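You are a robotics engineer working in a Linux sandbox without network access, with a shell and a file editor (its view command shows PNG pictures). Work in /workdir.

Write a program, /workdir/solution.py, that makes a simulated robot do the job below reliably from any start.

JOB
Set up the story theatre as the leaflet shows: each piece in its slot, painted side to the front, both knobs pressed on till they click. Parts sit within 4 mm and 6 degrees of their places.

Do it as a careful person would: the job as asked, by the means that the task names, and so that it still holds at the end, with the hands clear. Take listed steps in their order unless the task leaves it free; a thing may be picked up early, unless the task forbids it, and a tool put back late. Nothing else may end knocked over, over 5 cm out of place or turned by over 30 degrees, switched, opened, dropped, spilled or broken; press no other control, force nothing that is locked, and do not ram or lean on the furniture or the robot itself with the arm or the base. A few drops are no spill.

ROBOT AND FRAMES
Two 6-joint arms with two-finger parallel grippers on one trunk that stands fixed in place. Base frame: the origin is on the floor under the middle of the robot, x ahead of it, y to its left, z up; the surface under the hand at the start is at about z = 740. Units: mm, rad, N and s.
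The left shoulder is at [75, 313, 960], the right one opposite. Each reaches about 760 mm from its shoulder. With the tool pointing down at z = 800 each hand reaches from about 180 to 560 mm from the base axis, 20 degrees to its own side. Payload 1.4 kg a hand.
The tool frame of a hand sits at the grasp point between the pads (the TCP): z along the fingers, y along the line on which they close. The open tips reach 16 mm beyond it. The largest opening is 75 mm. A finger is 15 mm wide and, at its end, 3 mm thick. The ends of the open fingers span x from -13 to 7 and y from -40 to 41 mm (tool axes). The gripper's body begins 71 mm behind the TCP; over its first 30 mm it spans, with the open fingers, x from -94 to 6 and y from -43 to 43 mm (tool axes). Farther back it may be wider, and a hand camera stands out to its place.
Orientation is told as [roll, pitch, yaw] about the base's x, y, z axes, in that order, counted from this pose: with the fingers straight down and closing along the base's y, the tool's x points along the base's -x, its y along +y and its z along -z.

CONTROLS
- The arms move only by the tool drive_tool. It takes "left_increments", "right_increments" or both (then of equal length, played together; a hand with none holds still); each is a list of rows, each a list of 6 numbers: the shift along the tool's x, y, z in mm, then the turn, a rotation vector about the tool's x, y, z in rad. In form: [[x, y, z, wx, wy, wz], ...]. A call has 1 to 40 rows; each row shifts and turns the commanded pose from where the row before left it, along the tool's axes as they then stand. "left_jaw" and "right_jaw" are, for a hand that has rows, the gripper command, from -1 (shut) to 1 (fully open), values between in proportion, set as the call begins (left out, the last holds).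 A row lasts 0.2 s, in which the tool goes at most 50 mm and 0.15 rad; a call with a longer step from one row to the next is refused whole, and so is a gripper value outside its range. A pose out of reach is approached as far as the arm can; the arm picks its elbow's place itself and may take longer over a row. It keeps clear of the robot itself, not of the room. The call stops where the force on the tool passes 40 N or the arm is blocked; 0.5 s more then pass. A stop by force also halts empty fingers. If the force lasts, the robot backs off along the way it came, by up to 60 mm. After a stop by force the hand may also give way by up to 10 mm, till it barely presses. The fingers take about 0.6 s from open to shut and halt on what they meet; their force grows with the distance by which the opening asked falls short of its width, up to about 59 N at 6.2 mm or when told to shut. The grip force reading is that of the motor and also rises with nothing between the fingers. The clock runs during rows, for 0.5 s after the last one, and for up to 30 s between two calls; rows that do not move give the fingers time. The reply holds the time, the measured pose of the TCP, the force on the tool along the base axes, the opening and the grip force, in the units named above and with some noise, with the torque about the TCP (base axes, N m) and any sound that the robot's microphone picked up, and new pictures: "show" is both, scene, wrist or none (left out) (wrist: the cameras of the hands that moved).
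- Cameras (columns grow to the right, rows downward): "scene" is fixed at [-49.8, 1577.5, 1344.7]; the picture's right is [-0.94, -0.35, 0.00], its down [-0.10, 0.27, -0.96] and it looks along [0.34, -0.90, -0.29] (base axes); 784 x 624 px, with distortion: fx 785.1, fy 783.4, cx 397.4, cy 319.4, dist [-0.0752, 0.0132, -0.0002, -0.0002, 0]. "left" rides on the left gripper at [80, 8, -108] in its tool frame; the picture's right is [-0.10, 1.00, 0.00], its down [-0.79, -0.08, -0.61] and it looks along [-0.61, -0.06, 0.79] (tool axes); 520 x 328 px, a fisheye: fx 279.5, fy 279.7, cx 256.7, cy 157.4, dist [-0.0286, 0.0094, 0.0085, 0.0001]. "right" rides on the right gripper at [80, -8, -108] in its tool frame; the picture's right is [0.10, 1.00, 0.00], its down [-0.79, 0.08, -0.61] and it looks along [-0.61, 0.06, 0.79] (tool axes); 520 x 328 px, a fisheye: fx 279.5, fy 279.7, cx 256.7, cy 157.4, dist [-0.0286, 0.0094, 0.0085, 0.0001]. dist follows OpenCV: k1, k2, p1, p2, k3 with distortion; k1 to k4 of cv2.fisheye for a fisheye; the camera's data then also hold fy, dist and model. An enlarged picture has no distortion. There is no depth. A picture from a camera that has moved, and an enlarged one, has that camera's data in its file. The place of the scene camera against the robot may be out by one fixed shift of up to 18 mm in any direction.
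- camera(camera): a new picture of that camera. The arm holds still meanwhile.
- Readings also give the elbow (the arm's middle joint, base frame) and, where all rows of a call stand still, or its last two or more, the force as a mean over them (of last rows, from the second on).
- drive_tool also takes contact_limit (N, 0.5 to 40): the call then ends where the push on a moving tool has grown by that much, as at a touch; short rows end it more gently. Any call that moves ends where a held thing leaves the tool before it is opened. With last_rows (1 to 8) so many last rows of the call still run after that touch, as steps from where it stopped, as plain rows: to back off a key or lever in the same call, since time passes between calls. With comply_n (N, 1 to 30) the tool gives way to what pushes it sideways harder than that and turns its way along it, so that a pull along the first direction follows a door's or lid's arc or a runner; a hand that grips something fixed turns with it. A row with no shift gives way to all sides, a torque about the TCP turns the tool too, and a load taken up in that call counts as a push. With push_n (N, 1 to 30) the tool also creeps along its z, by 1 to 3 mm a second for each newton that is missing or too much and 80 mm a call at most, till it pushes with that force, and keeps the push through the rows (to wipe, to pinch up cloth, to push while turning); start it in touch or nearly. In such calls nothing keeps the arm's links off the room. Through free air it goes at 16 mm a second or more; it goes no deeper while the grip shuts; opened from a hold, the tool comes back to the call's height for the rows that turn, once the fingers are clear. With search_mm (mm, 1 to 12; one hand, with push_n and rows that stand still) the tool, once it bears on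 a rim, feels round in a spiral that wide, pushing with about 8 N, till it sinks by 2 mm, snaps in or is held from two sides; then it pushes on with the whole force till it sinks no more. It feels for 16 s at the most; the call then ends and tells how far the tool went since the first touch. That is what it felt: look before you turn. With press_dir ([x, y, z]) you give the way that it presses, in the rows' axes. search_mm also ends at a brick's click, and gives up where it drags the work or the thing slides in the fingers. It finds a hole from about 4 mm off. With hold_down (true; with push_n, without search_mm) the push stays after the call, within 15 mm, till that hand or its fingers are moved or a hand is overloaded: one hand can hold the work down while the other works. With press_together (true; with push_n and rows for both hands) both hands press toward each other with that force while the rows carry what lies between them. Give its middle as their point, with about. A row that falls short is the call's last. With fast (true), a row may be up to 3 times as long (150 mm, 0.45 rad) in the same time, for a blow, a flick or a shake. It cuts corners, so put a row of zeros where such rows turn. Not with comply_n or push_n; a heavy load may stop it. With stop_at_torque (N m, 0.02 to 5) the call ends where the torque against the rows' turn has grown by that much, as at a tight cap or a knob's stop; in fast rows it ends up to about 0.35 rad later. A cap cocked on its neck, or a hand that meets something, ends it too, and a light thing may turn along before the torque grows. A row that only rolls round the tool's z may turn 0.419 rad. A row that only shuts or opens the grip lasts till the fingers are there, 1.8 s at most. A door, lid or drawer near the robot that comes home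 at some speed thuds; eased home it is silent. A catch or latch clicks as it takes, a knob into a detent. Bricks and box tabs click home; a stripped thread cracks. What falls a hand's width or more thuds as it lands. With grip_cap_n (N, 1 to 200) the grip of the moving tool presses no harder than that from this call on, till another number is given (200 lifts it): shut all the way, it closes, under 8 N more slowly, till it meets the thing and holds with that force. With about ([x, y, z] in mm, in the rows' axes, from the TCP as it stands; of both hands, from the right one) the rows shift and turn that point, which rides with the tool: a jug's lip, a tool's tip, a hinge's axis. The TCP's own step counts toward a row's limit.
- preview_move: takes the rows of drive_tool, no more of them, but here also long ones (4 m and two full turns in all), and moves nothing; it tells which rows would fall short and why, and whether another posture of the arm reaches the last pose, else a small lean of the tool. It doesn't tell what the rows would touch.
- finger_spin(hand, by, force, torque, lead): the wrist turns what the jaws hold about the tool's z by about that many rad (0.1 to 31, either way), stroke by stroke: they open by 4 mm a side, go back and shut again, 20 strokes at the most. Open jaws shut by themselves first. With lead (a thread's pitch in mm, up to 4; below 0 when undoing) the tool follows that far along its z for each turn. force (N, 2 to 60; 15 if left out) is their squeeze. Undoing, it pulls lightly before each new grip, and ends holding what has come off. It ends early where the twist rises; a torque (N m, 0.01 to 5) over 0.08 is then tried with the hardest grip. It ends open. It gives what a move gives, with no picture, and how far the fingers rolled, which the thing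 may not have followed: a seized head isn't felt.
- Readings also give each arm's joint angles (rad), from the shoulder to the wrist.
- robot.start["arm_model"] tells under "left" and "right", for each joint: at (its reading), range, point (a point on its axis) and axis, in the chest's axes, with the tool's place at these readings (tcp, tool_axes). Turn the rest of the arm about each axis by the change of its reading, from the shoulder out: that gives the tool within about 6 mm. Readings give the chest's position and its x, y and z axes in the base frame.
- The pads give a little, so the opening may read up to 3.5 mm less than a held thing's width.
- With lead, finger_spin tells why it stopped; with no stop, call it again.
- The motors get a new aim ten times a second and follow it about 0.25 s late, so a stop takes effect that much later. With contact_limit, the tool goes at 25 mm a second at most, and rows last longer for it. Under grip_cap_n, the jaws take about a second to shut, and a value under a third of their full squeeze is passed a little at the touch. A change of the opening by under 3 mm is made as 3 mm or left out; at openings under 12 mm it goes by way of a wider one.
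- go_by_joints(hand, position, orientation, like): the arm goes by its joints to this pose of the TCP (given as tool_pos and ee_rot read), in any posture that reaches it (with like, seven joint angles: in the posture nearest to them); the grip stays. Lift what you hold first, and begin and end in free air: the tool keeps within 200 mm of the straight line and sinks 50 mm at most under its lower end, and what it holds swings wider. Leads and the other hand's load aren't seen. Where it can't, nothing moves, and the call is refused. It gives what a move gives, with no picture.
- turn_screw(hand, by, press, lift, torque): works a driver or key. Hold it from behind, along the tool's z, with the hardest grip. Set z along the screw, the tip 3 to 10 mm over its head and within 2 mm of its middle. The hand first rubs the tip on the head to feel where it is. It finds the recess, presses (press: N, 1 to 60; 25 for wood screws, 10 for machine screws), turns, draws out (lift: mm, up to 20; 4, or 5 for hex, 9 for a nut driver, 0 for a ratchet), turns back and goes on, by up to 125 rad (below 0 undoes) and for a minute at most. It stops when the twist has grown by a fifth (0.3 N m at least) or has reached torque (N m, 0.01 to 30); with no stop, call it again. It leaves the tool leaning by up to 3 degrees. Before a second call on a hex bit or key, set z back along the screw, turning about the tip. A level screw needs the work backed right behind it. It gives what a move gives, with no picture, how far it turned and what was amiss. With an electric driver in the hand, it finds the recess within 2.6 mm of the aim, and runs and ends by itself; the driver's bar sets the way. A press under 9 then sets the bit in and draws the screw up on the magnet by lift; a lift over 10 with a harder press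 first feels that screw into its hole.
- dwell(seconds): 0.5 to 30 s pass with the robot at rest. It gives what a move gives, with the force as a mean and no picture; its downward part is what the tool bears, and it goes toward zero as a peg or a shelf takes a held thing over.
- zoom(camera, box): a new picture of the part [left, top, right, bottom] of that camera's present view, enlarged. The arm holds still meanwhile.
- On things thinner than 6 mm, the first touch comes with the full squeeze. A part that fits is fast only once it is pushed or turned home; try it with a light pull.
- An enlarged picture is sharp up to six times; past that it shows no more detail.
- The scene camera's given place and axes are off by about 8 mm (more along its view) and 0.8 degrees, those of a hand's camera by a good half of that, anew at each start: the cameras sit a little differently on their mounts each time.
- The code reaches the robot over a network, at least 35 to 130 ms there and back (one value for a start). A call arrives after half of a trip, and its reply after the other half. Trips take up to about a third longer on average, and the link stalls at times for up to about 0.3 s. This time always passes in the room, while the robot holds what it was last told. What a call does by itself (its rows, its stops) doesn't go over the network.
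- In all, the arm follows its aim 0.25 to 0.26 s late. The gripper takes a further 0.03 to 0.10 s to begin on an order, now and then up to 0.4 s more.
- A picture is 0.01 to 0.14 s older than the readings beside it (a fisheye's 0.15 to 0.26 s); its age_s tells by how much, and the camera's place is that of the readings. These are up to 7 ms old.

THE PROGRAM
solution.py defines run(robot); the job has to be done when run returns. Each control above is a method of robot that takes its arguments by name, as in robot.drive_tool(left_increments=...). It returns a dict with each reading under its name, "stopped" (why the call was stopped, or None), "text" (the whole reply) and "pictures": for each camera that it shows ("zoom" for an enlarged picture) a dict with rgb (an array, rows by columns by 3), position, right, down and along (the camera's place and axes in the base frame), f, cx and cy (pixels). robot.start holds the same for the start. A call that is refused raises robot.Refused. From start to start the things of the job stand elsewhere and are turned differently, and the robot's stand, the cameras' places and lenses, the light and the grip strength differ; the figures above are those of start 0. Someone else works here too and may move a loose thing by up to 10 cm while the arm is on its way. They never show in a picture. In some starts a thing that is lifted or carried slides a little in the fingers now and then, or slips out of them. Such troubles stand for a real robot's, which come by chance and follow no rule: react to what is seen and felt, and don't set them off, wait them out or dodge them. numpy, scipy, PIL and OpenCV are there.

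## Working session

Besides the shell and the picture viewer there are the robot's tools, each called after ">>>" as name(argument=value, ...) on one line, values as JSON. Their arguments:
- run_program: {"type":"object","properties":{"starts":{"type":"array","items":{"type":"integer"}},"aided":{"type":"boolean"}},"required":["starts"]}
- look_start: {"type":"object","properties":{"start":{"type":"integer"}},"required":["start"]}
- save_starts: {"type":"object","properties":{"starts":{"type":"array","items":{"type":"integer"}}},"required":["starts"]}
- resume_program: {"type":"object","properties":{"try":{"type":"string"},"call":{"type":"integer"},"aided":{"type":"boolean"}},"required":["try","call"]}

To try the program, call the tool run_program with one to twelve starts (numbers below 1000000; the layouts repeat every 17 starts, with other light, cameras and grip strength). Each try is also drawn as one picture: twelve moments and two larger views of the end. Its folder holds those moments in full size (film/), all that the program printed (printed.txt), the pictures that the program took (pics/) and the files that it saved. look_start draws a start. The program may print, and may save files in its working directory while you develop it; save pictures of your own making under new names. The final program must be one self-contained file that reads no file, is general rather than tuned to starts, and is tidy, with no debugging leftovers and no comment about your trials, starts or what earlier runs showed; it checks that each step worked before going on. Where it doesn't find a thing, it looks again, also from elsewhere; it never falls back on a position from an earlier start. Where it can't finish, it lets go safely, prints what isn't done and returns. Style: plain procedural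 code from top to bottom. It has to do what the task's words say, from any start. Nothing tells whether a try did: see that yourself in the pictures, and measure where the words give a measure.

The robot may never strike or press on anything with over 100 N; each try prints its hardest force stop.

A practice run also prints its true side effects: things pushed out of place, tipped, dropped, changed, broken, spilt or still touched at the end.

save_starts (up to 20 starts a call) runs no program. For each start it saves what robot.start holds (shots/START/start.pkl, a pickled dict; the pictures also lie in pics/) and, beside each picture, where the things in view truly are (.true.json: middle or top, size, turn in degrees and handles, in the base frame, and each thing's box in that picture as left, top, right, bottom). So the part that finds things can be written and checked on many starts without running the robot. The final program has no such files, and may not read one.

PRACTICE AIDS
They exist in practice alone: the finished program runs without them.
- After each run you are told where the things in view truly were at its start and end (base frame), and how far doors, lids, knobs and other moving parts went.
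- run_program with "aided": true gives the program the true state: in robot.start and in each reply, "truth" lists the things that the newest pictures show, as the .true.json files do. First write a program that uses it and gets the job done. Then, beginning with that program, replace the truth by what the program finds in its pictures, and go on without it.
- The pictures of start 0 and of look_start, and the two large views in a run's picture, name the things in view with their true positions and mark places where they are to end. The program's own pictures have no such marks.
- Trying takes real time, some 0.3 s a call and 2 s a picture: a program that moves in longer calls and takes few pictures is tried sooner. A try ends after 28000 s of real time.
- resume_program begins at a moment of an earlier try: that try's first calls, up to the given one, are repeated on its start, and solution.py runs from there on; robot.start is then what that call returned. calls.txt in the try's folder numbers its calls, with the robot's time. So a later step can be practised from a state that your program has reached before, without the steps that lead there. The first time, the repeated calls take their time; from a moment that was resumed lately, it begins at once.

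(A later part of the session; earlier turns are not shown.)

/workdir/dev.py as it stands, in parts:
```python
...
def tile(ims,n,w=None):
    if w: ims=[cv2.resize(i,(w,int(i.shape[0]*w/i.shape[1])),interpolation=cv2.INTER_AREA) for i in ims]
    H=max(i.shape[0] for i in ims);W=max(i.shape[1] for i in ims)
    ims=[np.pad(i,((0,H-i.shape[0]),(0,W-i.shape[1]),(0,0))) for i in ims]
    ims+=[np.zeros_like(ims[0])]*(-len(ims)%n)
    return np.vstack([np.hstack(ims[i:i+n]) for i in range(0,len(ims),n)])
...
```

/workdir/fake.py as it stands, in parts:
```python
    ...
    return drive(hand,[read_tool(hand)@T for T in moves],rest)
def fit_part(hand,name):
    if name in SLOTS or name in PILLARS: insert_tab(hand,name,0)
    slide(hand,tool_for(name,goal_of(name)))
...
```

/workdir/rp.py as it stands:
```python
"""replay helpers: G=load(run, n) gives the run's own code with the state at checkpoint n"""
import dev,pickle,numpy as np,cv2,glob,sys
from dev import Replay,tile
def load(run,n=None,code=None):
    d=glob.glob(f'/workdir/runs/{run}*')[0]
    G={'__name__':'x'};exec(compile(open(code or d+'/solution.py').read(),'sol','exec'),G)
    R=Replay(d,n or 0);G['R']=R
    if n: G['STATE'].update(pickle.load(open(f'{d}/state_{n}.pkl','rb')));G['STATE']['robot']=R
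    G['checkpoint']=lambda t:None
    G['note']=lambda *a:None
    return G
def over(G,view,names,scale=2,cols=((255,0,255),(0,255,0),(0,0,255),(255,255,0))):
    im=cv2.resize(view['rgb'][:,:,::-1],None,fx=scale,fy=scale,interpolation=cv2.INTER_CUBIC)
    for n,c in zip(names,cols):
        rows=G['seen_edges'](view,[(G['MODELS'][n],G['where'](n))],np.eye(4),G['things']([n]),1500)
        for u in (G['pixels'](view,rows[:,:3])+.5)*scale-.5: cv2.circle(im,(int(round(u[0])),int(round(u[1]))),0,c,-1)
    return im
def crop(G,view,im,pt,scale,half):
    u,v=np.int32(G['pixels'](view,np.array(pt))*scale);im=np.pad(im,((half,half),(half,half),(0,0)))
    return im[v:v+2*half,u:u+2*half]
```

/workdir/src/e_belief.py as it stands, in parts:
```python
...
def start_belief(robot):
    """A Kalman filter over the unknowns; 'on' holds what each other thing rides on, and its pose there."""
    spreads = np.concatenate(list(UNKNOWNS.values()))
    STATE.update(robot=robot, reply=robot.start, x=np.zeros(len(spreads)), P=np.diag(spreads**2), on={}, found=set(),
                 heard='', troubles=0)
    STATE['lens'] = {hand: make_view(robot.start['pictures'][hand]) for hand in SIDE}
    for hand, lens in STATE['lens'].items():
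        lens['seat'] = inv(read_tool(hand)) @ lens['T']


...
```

View /workdir/v/a.png

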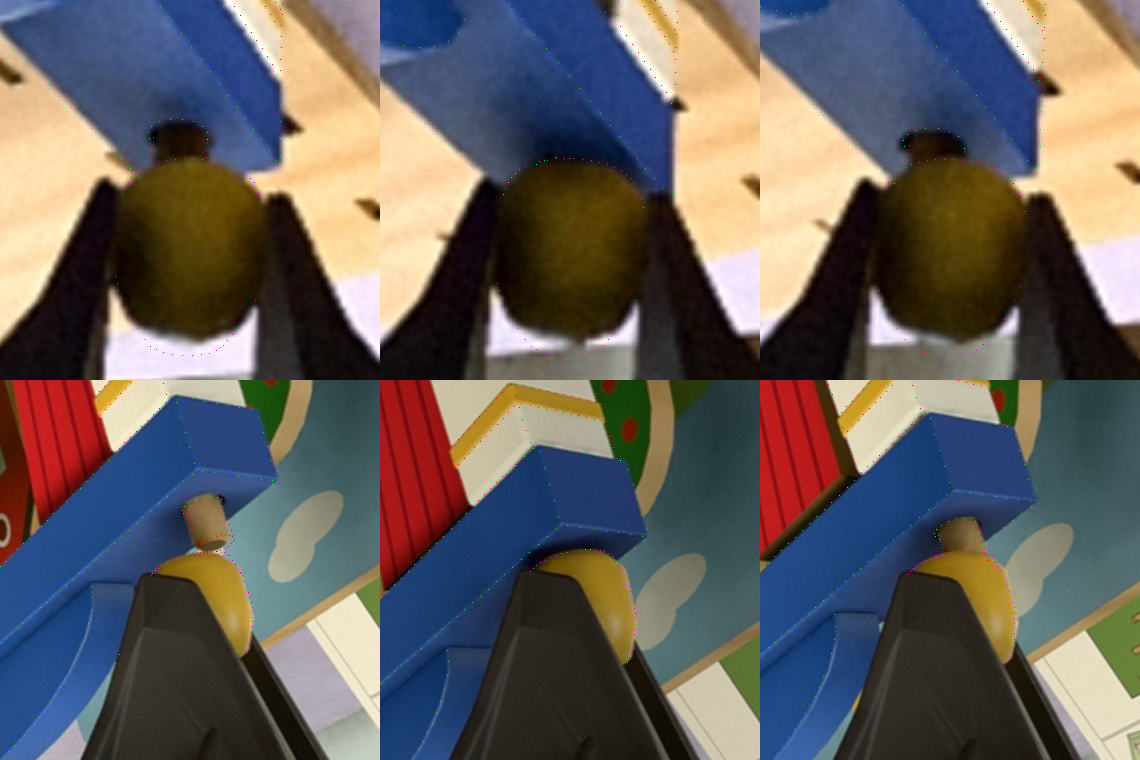

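```bash
cd /workdir && f(){ awk -v a=$2 -v b=$3 '{n=substr($1,2)+0; if(n>=a&&n<=b)print}' runs/020_start$1/log.txt | grep -v "$4" | cut -c1-110; }; X="wider\|checkp\|sight\|thing\|loose\|grasp\|lifted"; f 36 917 945 "$X"; echo; f 38 573 660 "$X"; echo; f 39 545 610 "$X"; echo; f 34 914 1030 "$X" | grep -v " over" | tail -42
```

```text
[917] over [-0.22  0.48 10.93  0.12 -0.03  0.07]
[918]  peck [-3.88  1.86 10.89  0.29  0.79  0.1 ] [0.12 2.17 2.82] None
[919]  peck [-3.4   1.76 11.02  0.33  0.89  0.16] [-0.68 -0.16  2.91] None
[920]  peck [-2.99  1.55 10.64  0.33  0.89  0.16] [-0.38  0.5   3.91] None
[922] measured left knob [-2.06 -0.63  9.74 -0.16  0.99  0.24]
[926] measured left knob [-2.18  0.35 14.14 -1.32  0.65  0.3 ]
[931] over [-0.42 -0.18 10.4   0.13 -0.07  0.1 ]
[932]  peck [ 1.91 -0.63  4.09  0.04 -0.49 -0.01] [0.43 1.19 1.49] None
[933]  peck [-3.1   2.01  4.08  0.61  0.7  -0.01] [0.88 1.81 3.85] None
[934] knob 6 [-6.15  3.42  2.86  0.96  1.48 -0.06] [-0.2   0.22  7.66] None
[936] measured left knob [-0.76  2.78  2.61  1.79  0.75 -0.54]
[937] knob 6 [-1.    1.52  2.22  0.46  0.37 -0.18] [-1.93 -3.52  8.19] None
[938] knob 10 [-2.79  0.98  1.46  0.35  0.89 -0.03] [-1.73 -3.11 10.56] None
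[938]    TEXT heard: snap
[939] knob 14 [-3.99  1.11 -0.66  0.51  1.    0.1 ] [-1.53 -3.28 15.16] None
[940] opened [ 0.6  -3.8   1.69  0.92 -0.13 -0.05]
[944] placed left knob [-1.37  3.92  1.1   0.31  1.19  0.11]
[944] TROUBLE the left knob does not sit in its place

[580] TROUBLE the left knob was not where it had been
[588] shut 20.0 [-0.28 -0.32  0.19  0.    0.04  0.18]
[596] measured left knob [-3.94  0.71 23.35 -0.3   0.76 -0.73]
[599] measured left knob [ 0.73 -2.27 13.13 -0.72  0.75 -0.21]
[605] over [-0.41 -0.06  9.88 -0.14 -0.16  0.06]
[606]  peck [-1.1  -1.72  5.03 -0.47  0.06  0.06] [3.85 4.83 0.89] None
[607]  peck [-0.46  0.17  4.04  0.12 -0.08  0.13] [4.51 6.29 3.02] None
[608]  peck [-0.23  1.09  3.99  0.37 -0.26  0.13] [2.35 3.26 3.89] None
[608]    TEXT heard: snap
[609] knob 6 [ 0.17  0.7   1.95  0.81 -0.05  0.1 ] [-2.13 -1.86  7.05] None
[610] opened [ 1.29 -0.26  2.03  0.04  0.4   0.01]
[613] placed left knob [0.73 0.98 1.71 1.07 0.06 0.05]
[621] TROUBLE the right knob was not where it had been
[630] TROUBLE the right knob was not where it had been
[637] shut 19.5 [-1.7  -0.15  0.01 -0.2  -0.17 -0.17]
[643] measured right knob [ 1.43  4.89 27.13  0.08 -0.18 -0.42]
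[646] measured right knob [ 4.04  1.34 15.92  0.21 -0.51  0.44]
[650] over [-0.51  0.13 10.18 -0.17  0.05 -0.2 ]
[651]  peck [-0.57  0.2   7.71 -0.21  0.15 -0.25] [3.18 2.17 1.59] None
[652]  peck [-0.7  -0.26  5.25 -0.23  0.21 -0.18] [2.43 1.17 1.79] None
[653]  peck [-0.59  0.42  2.13 -0.29  0.31 -0.29] [0.81 0.68 2.39] None
[653]    TEXT heard: snap
[654] knob 6 [-0.86 -0.61  0.41 -0.21  0.16 -0.06] [-1.89 -1.27  8.27] None
[655] opened [ 1.24 -0.27  1.93 -0.    0.23  0.12]
[658] placed right knob [-0.11 -0.81  1.45 -0.14 -0.19 -0.11]

[552] shut 19.6 [ 0.69 -0.54  0.18  0.1   0.12  0.24]
[560] measured left knob [-4.36  2.29 20.23 -0.61  0.5   0.28]
[563] measured left knob [-0.37 -2.74  9.35 -0.92  0.53 -0.29]
[566] over [ 0.23  0.49 10.58  0.24 -0.09 -0.11]
[567]  peck [ 0.42  0.14  6.08  0.37 -0.16 -0.12] [4.15 8.06 1.82] None
[568]  peck [ 0.23  0.51  1.67  0.66 -0.39 -0.15] [4.58 9.45 2.85] None
[569]  peck [ 0.38  0.85  1.68  0.72 -0.29 -0.11] [4.16 8.25 4.32] None
[570] knob 6 [ 1.84  3.34 -0.23  1.   -0.52 -0.02] [-1.3  -1.98  8.53] None
[570]    TEXT heard: snap
[571] knob 10 [ 1.02  3.   -1.43  0.73 -0.42  0.08] [-2.33 -3.96 10.68] None
[572] opened [-0.7   0.72 -1.92 -0.11 -0.29  0.  ]
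[575] placed left knob [ 0.4   0.81  1.72  0.98 -0.38  0.04]
[584] shut 19.8 [-0.35  0.24  0.94  0.12 -0.05  0.07]
[590] measured right knob [-3.66 -2.68 26.23 -0.14  0.29 -0.41]
[593] measured right knob [ 0.61  4.5  15.3   0.78  0.11  0.19]
[596] over [ 0.29  0.41 10.2   0.07 -0.08  0.14]
[597]  peck [ 1.17  0.33  7.73 -0.03 -0.02  0.26] [3.03 2.88 1.56] None
[598]  peck [0.96 0.69 5.94 0.02 0.07 0.24] [ 0.3  -0.64  2.28] None
[599]  peck [1.12 0.19 2.85 0.12 0.01 0.3 ] [ 0.44 -0.3   2.3 ] None
[600] knob 6 [ 0.25 -0.78  1.4  -0.13  0.15  0.19] [0.28 0.58 8.26] None
[601] knob 10 [-0.62 -0.65  0.83 -0.33  0.26 -0.1 ] [ 0.17  0.42 11.5 ] None
[601]    TEXT heard: snap
[602] knob 14 [-0.63 -0.33 -0.38 -0.29  0.11 -0.07] [-1.27 -0.74 15.17] None
[603] opened [-0.61  0.06 -1.11 -0.   -0.23 -0.  ]
[606] placed right knob [ 0.72 -0.33  1.72 -0.43 -0.26  0.  ]

[942] measured left knob [-2.35 -2.43  6.52 -0.22  0.86  0.44]
[946] measured left knob [-2.9  -0.98 17.56 -0.1   0.36  0.11]
[950]  peck [-2.48  0.18 10.13 -0.11  0.62 -0.13] [1.92 3.64 3.64] None
[951]  peck [-2.62 -0.02 10.06 -0.11  0.74 -0.13] [2.92 5.51 4.34] None
[952]  peck [-4.97 -0.32  9.69 -0.12  1.32 -0.13] [1.47 2.5  4.08] None
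[954] measured left knob [-0.68 -0.54  7.14  1.27  1.11 -0.27]
[958] measured left knob [-2.47  2.99 16.06 -0.68  0.28 -0.13]
[962]  peck [-0.34 -0.22  4.18  0.   -0.04  0.02] [1.21 1.12 2.07] None
[963]  peck [-4.34 -0.6   2.86 -0.11  1.   -0.05] [1.26 1.32 3.04] None
[964]  peck [-6.16 -1.51  2.85 -0.21  1.52  0.11] [ 0.   -0.65  2.88] None
[966] measured left knob [-2.08  0.74  2.48  0.36  1.42 -0.11]
[967] knob 6 [-5.88  1.45  1.48  0.2   1.82 -0.25] [-1.33 -2.31  7.45] None
[969] measured left knob [-3.03  0.24  0.63  0.85  1.89 -0.1 ]
[973] measured left knob [-4.32 -0.3  14.17 -0.63 -0.01  0.29]
[980]  peck [-0.97  0.19  4.74  0.2   0.4  -0.2 ] [1.4  2.1  1.73] None
[981]  peck [-5.58 -1.44  3.49 -0.02  1.49 -0.1 ] [1.34 1.92 3.74] None
[982]  peck [-7.5  -1.2   3.29 -0.07  2.01 -0.19] [-0.3  -0.61  2.9 ] None
[984] measured left knob [-2.25  0.78  2.55  0.8   1.95 -0.41]
[985] knob 6 [-4.95 -0.68  0.73 -0.01  1.71 -0.16] [-2.62 -3.17  8.45] None
[986] knob 10 [-5.03 -0.53  0.04 -0.26  1.54 -0.01] [-1.83 -1.67 11.23] None
[988] measured left knob [-2.03  0.53  0.83 -0.15  1.57 -0.36]
[989] knob 6 [ 1.09  0.64  2.   -0.01 -0.94 -0.3 ] [-3.18 -4.37  8.4 ] None
[990] knob 10 [-2.9  -1.15  1.44 -0.29  0.66  0.19] [ 0.51  1.34 12.48] None
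[991] knob 14 [-2.97 -1.8   0.97 -0.31  0.95  0.25] [-0.11 -0.08 14.61] None
[991]    TEXT heard: snap
[992] knob 18 [-3.73 -0.19 -0.72 -0.08  1.19  0.12] [-1.43 -2.09 18.3 ] None
[993] opened [ 2.88 -3.73  2.98  1.09  0.61 -0.72]
[997] placed left knob [-1.81  0.2  -0.67  0.08  1.04  0.15]
[1005] shut 19.4 [ 0.9  -1.99  0.2   0.2   0.1  -0.  ]
[1011] measured right knob [ 7.87  0.58 24.88 -0.64 -0.68 -0.02]
[1014] measured right knob [-2.92 -1.73 14.2  -0.66  0.43 -0.22]
[1018]  peck [ 0.59  0.83  8.23  0.17 -0.23 -0.21] [-1.16 -0.72  1.49] None
[1019]  peck [ 0.97  0.69  6.04  0.17 -0.23 -0.32] [-0.16 -0.11  3.15] None
[1020]  peck [ 0.29  0.37  2.43  0.18 -0.23 -0.32] [-0.23 -0.06  2.51] None
[1021] knob 6 [ 0.82  0.94  1.06  0.12 -0.32 -0.11] [-0.12 -0.42  8.85] None
[1022] knob 10 [ 1.59  0.09  0.96  0.12 -0.32 -0.11] [-0.06  0.   11.72] None
[1023] knob 14 [ 1.29  0.62  0.54  0.07 -0.17 -0.03] [ 0.51  0.08 14.97] None
[1024] knob 18 [ 1.27  0.45  0.22  0.29 -0.48  0.11] [ 0.14 -0.07 18.6 ] None
[1024]    TEXT heard: snap
[1025] knob 22 [ 0.81  0.41 -1.74  0.02 -0.26  0.06] [-0.71 -0.88 21.62] None
[1026] opened [ 5.52  3.52  6.02 -1.01  0.98  0.07]
[1030] placed right knob [ 1.07  0.4  -0.05  0.17 -0.35  0.05]
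```

```bash
cd /workdir && f(){ awk -v a=$2 -v b=$3 '{n=substr($1,2)+0; if(n>=a&&n<=b)print}' runs/020_start$1/log.txt | grep -v "$4" | cut -c1-110; }; f 34 555 790 "wider\|checkp\|sight\|thing\|loose\|at grasp\|lifted\|key" | head -60; echo; f 38 573 632 "checkp\|thing\|peck\|knob 6\|measured" | grep -v "sight . \(stage\|board\)" | head -40
```

```text
[560] measured left curtain [ 0.1  -3.2  10.29 20.41  3.14 -0.16]
[560]   true [ 0.61  1.3  -2.82]
[564] pressed [-0.92 -0.21 -0.92  0.12 -0.19 -0.13] [-4.15  3.65  7.9 ] None
[566] measured left curtain [-0.38 -0.01  0.49 -0.05 -0.21  0.3 ]
[567] opened [ 0.97  0.2   2.6   0.41  0.33 -0.21]
[570] placed left curtain [-0.48  0.07  0.31 -0.08  0.07  0.09]
[570] grasp left right curtain [1.66, -12, 0.0, 0.45, 0.44]
[570] grasp right right curtain [0, 0, 0, 0, 0]
[576] shut 7.2 [ 1.    0.22 -0.36  0.34  0.28  0.72]
[584] measured right curtain [-3.51  1.44 28.29  0.16  0.82  0.87]
[587] corner (1, -1) 18.0 [4.08 1.72 1.03]
[600] measured right curtain [ 1.23 -3.96  9.64 23.28  4.11  0.15]
[600]   true [-0.32  1.26 -3.56]
[604] pressed [ 0.5  -0.04  0.09 -0.24 -0.39 -0.36] [-4.44  6.54  6.85] None
[606] measured right curtain [-0.01  0.16  0.15 -0.31 -0.17  0.02]
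[607] opened [ 1.66 -0.66  3.59  0.07  0.23  0.05]
[611] placed right curtain [ 0.31 -0.06 -0.   -0.34 -0.17 -0.19]
[611] way board 11 19.76
[611] pinch left [ -3.85 -80.    11.27   0.   -15.     0.  ] 61.6 6 11 11
[619] over [-0.43  0.06  0.69  0.01 -0.17  0.14]
[621] in [ 0.19 -0.2  -0.96  0.12  0.    0.07] None
[622] pinched 61.2
[623] slid [ 0.07 -8.5  -2.1  -1.58 -0.29  1.97] [-7.05 -2.6   1.01] None
[626] now [458.54 356.19 -93.71] [467.23 356.07 -96.13]
[626] grasp left left pillar [0, 0, 0, 0, 0]
[626] grasp right left pillar [1.52, -30, 0.0, 0.45, 0.39]
[633] shut 21.3 [-1.62 -0.61  1.09  0.16 -0.32 -0.28]
[642] measured left pillar [-3.81 -2.37 22.89 -0.55  0.63  0.7 ]
[648] corner (-1, 1) 10.52 [3.12 1.45 0.8 ]
[655] measured left pillar [ -1.58   3.44  10.31 -10.34  -2.19  -0.12]
[655]   true [-1.08 -1.16 -3.01]
[659] pressed [ 1.07  4.82  3.22  0.75 -0.02  0.25] [-5.02 -7.42  6.25] None
[661] measured left pillar [-0.75  2.55  1.03  1.24  0.19  0.72]
[662] pressed [-1.11  2.85  1.04  0.55  0.12  0.25] [-4.71 -7.85  8.43] None
[664] measured left pillar [-0.66  2.26  0.95  0.34  0.12  0.58]
[665] pressed [-0.8   1.99  0.34  0.61  0.13  0.18] [-4.18 -7.32 10.39] None
[667] measured left pillar [-0.92  2.68  0.87  0.93  0.18  0.9 ]
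[668] pressed [-0.22  2.25  0.94  0.62  0.25  0.52] [-3.97 -6.68 12.59] None
[670] measured left pillar [-1.07  2.42  0.88  0.57  0.29  0.91]
[671] pressed [-1.05  2.77  0.74  0.58  0.1   0.68] [-4.24 -7.11 14.18] None
[673] measured left pillar [-0.96  2.57  0.89  0.64  0.13  1.25]
[674] pressed [-0.62  3.06  0.55  0.55 -0.05  0.68] [-4.04 -7.37 16.57] None
[676] measured left pillar [-1.12  2.26  0.84  0.33  0.12  1.52]
[677] pressed [-0.38  2.6   0.47  0.6  -0.11  0.74] [-2.23 -5.99 18.62] None
[679] measured left pillar [-1.19  2.39  0.88  0.63  0.22  1.61]
[680] pressed [-0.86  4.27  0.68  0.75  0.21  0.31] [-3.06 -6.92 20.31] None
[682] measured left pillar [-0.95  2.11  0.78  0.46  0.25  2.14]
[682] TROUBLE the left pillar does not go into its place
[688] TROUBLE ('the stage is not where it had been', 'stage')
[690] find l stage [0.43, 0.51]
[692] find l stage [0.45, 0.47]
[703] measured left pillar [ 6.12  0.71 23.28  0.96 -1.56 -1.6 ]
[709] corner (-1, 1) 10.52 [4.38 2.84 1.79]
[716] measured left pillar [-0.95  3.05 11.79 -9.65 -2.85 -1.4 ]
[716]   true [-0.17 -1.07 -1.56]
[721] TROUBLE the left pillar is not seen in the fingers
[726] measured left pillar [ 2.06 -3.76 26.26 -2.12 -0.35 -0.57]
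[732] corner (-1, 1) 10.52 [ 3.69  3.52 -0.4 ]
[742] measured left pillar [ -0.45   2.99  10.44 -10.54  -1.92   0.08]
[742]   true [-0.04 -0.64 -2.86]

[576] sight r tray 0.79
[576] loose r left knob 0.78 0.94 0.94 [ 455.6  -436.63  746.04]
[576] loose r left knob 0.78 0.97 0.94 [ 455.58 -436.64  746.02]
[576] loose r left knob 1.0 0.37 0.22 [ 452.76 -356.09  746.11]
[578] sight r tray 0.76
[578] loose r left knob 0.54 0.91 0.94 [ 454.74 -437.05  746.09]
[578] loose r left knob 0.56 0.82 0.94 [ 453.19 -435.55  746.  ]
[578] loose r left knob 0.92 0.46 0.31 [ 452.64 -356.38  745.98]
[580] sight r tray 0.9
[580] loose r left knob 0.97 0.75 1.0 [ 456.64 -437.34  746.09]
[580] loose r left knob 0.94 0.51 0.56 [ 452.1  -357.4   746.07]
[580] TROUBLE the left knob was not where it had been
[580] grasp left left knob [0, 0, 0, 0, 0]
[580] grasp right left knob [1.56, -18, 0.0, 0.38, 0.38]
[584] wider r tray 6 0.65 0.64 [ 0.14  0.77 -0.  ]
[584] wider r tray 3 0.65 0.63 [ 0.35 -3.41  0.  ]
[584] sight r tray 0.65
[584] loose r left knob 0.78 0.94 0.97 [ 456.28 -432.19  746.5 ]
[584] loose r left knob 0.73 0.94 0.97 [ 456.42 -431.92  746.31]
[586] wider r tray 6 0.65 0.7 [-0.04  0.16 -0.  ]
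[586] wider r tray 3 0.65 0.68 [-0.07  4.52 -0.  ]
[586] sight r tray 0.65
[586] loose r left knob 0.74 1.0 0.97 [ 456.67 -431.65  746.29]
[586] loose r left knob 0.4 1.0 1.0 [ 455.29 -434.16  746.24]
[586] loose r left knob 0.37 0.0 0.5 [ 588.73 -447.18  746.5 ]
[587] at grasp [-0.01  0.3  -0.12 -0.02 -0.06  0.05]
[588] shut 20.0 [-0.28 -0.32  0.19  0.    0.04  0.18]
[589] lifted [ 0.21 -0.59 -3.61] 20.0 None
[596] wider lz stage 6 0.66 0.72 [-0.07 -0.23  0.  ]
[596] wider lz stage 3 0.66 0.76 [ 5.08 -0.4   0.01]
[596] sight lz stage 0.76
[599] sight lz stage 0.76
[605] over [-0.41 -0.06  9.88 -0.14 -0.16  0.06]
[608]    TEXT heard: snap
[610] opened [ 1.29 -0.26  2.03  0.04  0.4   0.01]
[613] sight lz stage 0.74
[613] placed left knob [0.73 0.98 1.71 1.07 0.06 0.05]
[613] grasp left right knob [0, 0, 0, 0, 0]
[613] grasp right right knob [1.59, -12, 0.0, 0.39, 0.39]
[617] sight r tray 0.82
```

```bash
cd /workdir && f(){ awk -v a=$2 -v b=$3 '{n=substr($1,2)+0; if(n>=a&&n<=b)print}' runs/020_start$1/log.txt | grep -v "$4" | cut -c1-110; }; f 34 679 703 "xxx"; cat > t10.py <<'E'
from rp import *
G=load('020_start34',642);ims=[]
st=G['sight']
def hook(v,name,*a,**k):
    r=st(v,name,*a,**k)
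    if G['R'].i in(682,688):
        s=1.1 if 'model' in v else 360/v['rgb'].shape[0]
        ims.append(over(G,v,['stage','left pillar','left curtain','tree'],s))
    return r
G['sight']=hook
try: G['fit_part']('right','left pillar')
except Exception as e: print(repr(e))
G['STATE']['troubles']=1
try: G['recover'](());G['install']('left pillar')
except Exception as e: print(repr(e))
cv2.imwrite('v/a.png',tile(ims,2))
E
python t10.py
```

```text
[679] sight r stage 0.96
[679] sight lz stage 0.96
[679] thing left pillar 0.71 [-0.48 -0.06  0.11 -0.01  0.35  0.41]
[679] measured left pillar [-1.19  2.39  0.88  0.63  0.22  1.61]
[680] pressed [-0.86  4.27  0.68  0.75  0.21  0.31] [-3.06 -6.92 20.31] None
[682] sight r stage 0.94
[682] sight lz stage 0.93
[682] thing left pillar 0.74 [ 0.21 -0.75  0.03 -0.33  0.06  0.68]
[682] measured left pillar [-0.95  2.11  0.78  0.46  0.25  2.14]
[682] TROUBLE the left pillar does not go into its place
[688] wider r stage 6 0.23 0.33 [ 0.03 -0.1  -0.  ]
[688] wider r stage 3 0.23 0.25 [ 3.6  -2.03 -0.1 ]
[688] sight r stage 0.23
[688] wider lz stage 6 0.19 0.33 [ 0.   -0.03  0.  ]
[688] wider lz stage 3 0.19 0.33 [-11.45 -11.54  -0.01]
[688] sight lz stage 0.19
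[688] TROUBLE ('the stage is not where it had been', 'stage')
[690] sight l board 0.98
[690] sight l tray 0.0
[690] wider l stage 6 0.48 0.56 [13.23  1.87  0.02]
[690] wider l stage 3 0.48 0.5 [-0.23 -0.68 -0.01]
[690] sight l stage 0.48
[690] find l stage [0.43, 0.51]
[692] sight l board 0.99
[692] sight l tray 0.0
[692] wider l stage 6 0.45 0.54 [12.82  1.8   0.03]
[692] wider l stage 3 0.45 0.43 [ 0.17 -0.97 -0.01]
[692] sight l stage 0.45
[692] find l stage [0.45, 0.47]
[696] sight r board 0.97
[696] wider r tray 6 0.69 0.53 [-0.   -0.07  0.  ]
[696] wider r tray 3 0.69 0.56 [-0.    0.36 -0.  ]
[696] sight r tray 0.69
[696] sight r stage 0.86
[703] sight r stage 0.91
[703] sight lz stage 0.88
[703] thing left pillar 0.62 [ 1.61  2.87 -0.51  1.51 -1.16 -1.06]
[703] measured left pillar [ 6.12  0.71 23.28  0.96 -1.56 -1.6 ]
[703] checkpoint above left pillar
Trouble('the left pillar does not go into its place')
Trouble('the stage is not where it had been', 'stage')
```

View /workdir/v/a.png

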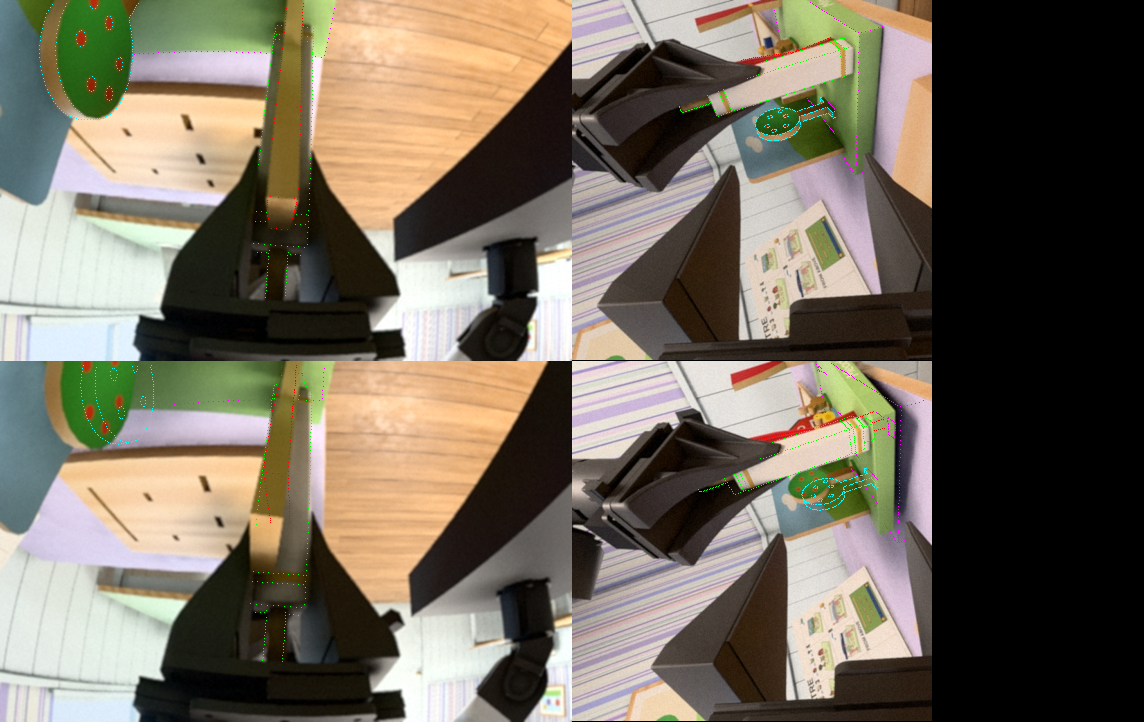

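```bash
cd /workdir && cat > t11.py <<'E'
from rp import *
def go(run,n,end,name,above,dist,least=.3):
    G=load(run,n);R=G['R'];S=G['STATE'];out=[]
    G['sight_thing'].__defaults__=(0.3,)
    while R.i<end:
        k=R.rec[R.i][0]
        if k=='camera' and R.rec[R.i+1][0]=='zoom':
            G['disturb']('stage',dist)
            views=[G['look']('right'),G['look']('left',G['surroundings'](name))]
            sh=[G['sight'](v,'stage',above=above) for v in views]
            ap=G['adjoint'](G['inv'](S['on'][name][1])@G['inv'](G['PADS']))
            G['note']=lambda *a:out.append(a[2])
            G['sight_thing'](views,name,ap@G['slack'](2,.4,2,.08,.3,.08)@ap.T,least)
            G['note']=lambda *a:None
            m=G['misfit'](name)
            if m[2]<5.5: print('  ',R.i,sh,round(out[-1],2),m[:3].round(1),S['on'][name][1][:3,3].round(1))
        elif k=='drive_tool': G['call'](k)
        else: R.i+=1
for above,dist in((110,0),(125.5,3)):
    print(above,dist)
    go('020_start36',656,700,'left knob',above,dist);go('020_start36',719,820,'left knob',above,dist);go('020_start36',867,937,'left knob',above,dist)
E
python t11.py
```

```text
110 0
   667 [True, True] 0.72 [-1.9  3.2  2.3] [ 2.8 -0.4 21.4]
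   677 [True, False] 0.43 [-5.4  3.   5.3] [-0.1 -0.2 27. ]
   746 [True, False] 0.48 [-8.5  5.6  2.7] [ 0.  -0.2 27.1]
   770 [True, True] 0.8 [-2.1  2.8  2.8] [ 2.5 -0.  22. ]
   799 [True, False] 0.4 [-6.9  5.9 -1.7] [ 1.3 -0.2 25.2]
   814 [True, False] 0.5 [-8.3  7.5 -2. ] [-0.7 -0.2 27.3]
   876 [True, True] 0.64 [-1.7  3.1  2.7] [ 2.2 -0.1 21.3]
   912 [True, False] 0.6 [-3.4  4.6  0.6] [ 1.4 -0.2 22.8]
   936 [True, True] 0.69 [-0.7  2.8  2.4] [ 3.3 -0.3 19.6]
125.5 3
   667 [True, True] 0.79 [-1.7  3.3  2.7] [ 3.1 -0.4 21.5]
   770 [True, True] 0.73 [-2.1  3.1  2.9] [ 1.2  0.  23.7]
   799 [True, True] 0.64 [-3.   3.5  1.7] [ 1.6 -0.1 23.8]
   814 [True, True] 0.62 [-8.2 -0.2  1.2] [ 0.7  0.1 24.6]
   876 [True, True] 0.63 [-1.4  2.7  3.3] [ 2.3 -0.  21.6]
   912 [True, True] 0.67 [-1.   2.1  3. ] [ 2.3 -0.3 21.1]
   936 [True, True] 0.78 [-1.1  2.   3. ] [ 2.2 -0.2 21.2]
```

```bash
cd /workdir && cat > t10.py <<'E'
from rp import *
G=load('020_start36',867);ims=[]
st=G['sight_thing']
def hook(views,name,*a):
    r=st(views,name,*a)
    print(G['R'].i,[v['T'][:3,3].round() for v in views],G['where'](name)[:3,3].round(),G['STATE']['x'][G['AT']['stage']])
    if G['R'].i in(936,944):
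        for v in views:
            s=2.2 if 'model' not in v else 5
            im=cv2.resize(v['rgb'][:,:,::-1],None,fx=s,fy=s,interpolation=cv2.INTER_CUBIC)
            for n,c in ((name,(255,0,255)),('arch',(0,255,0)),('left pillar',(0,0,255))):
                rows=G['seen_edges'](v,[(G['MODELS'][n],G['where'](n))],np.eye(4),G['things']([n]),1500)
                for u in (G['pixels'](v,rows[:,:3])+.5)*s-.5: cv2.circle(im,(int(round(u[0])),int(round(u[1]))),1,c,-1)
            ims.append(crop(G,v,im,G['where'](name)[:3,3],s,160))
    return r
G['sight_thing']=hook
try:
    G['fit_part']('right','left knob');hand,name='right','left knob'
    G['let_go'](hand, name, 'stage')
    views = [G['look'](hand), G['look']('left', G['surroundings'](name))]
    views = [view for view in views if G['sight'](view, 'stage', [name],110)]
    G['sight_thing'](views, name, G['slack'](1.5, 1.5, 2, 1, 1, 1), 0.45)
except Exception as e: print(repr(e))
cv2.imwrite('v/a.png',tile(ims,4))
E
python t10.py | tail -2
```

```text
936 [array([229.,  53., 977.]), array([  65.,  198., 1048.])] [295. 170. 906.] [346.17  46.51  -1.59]
944 [array([221.,  38., 990.]), array([  67.,  199., 1047.])] [295. 170. 904.] [346.38  45.92  -1.58]
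```

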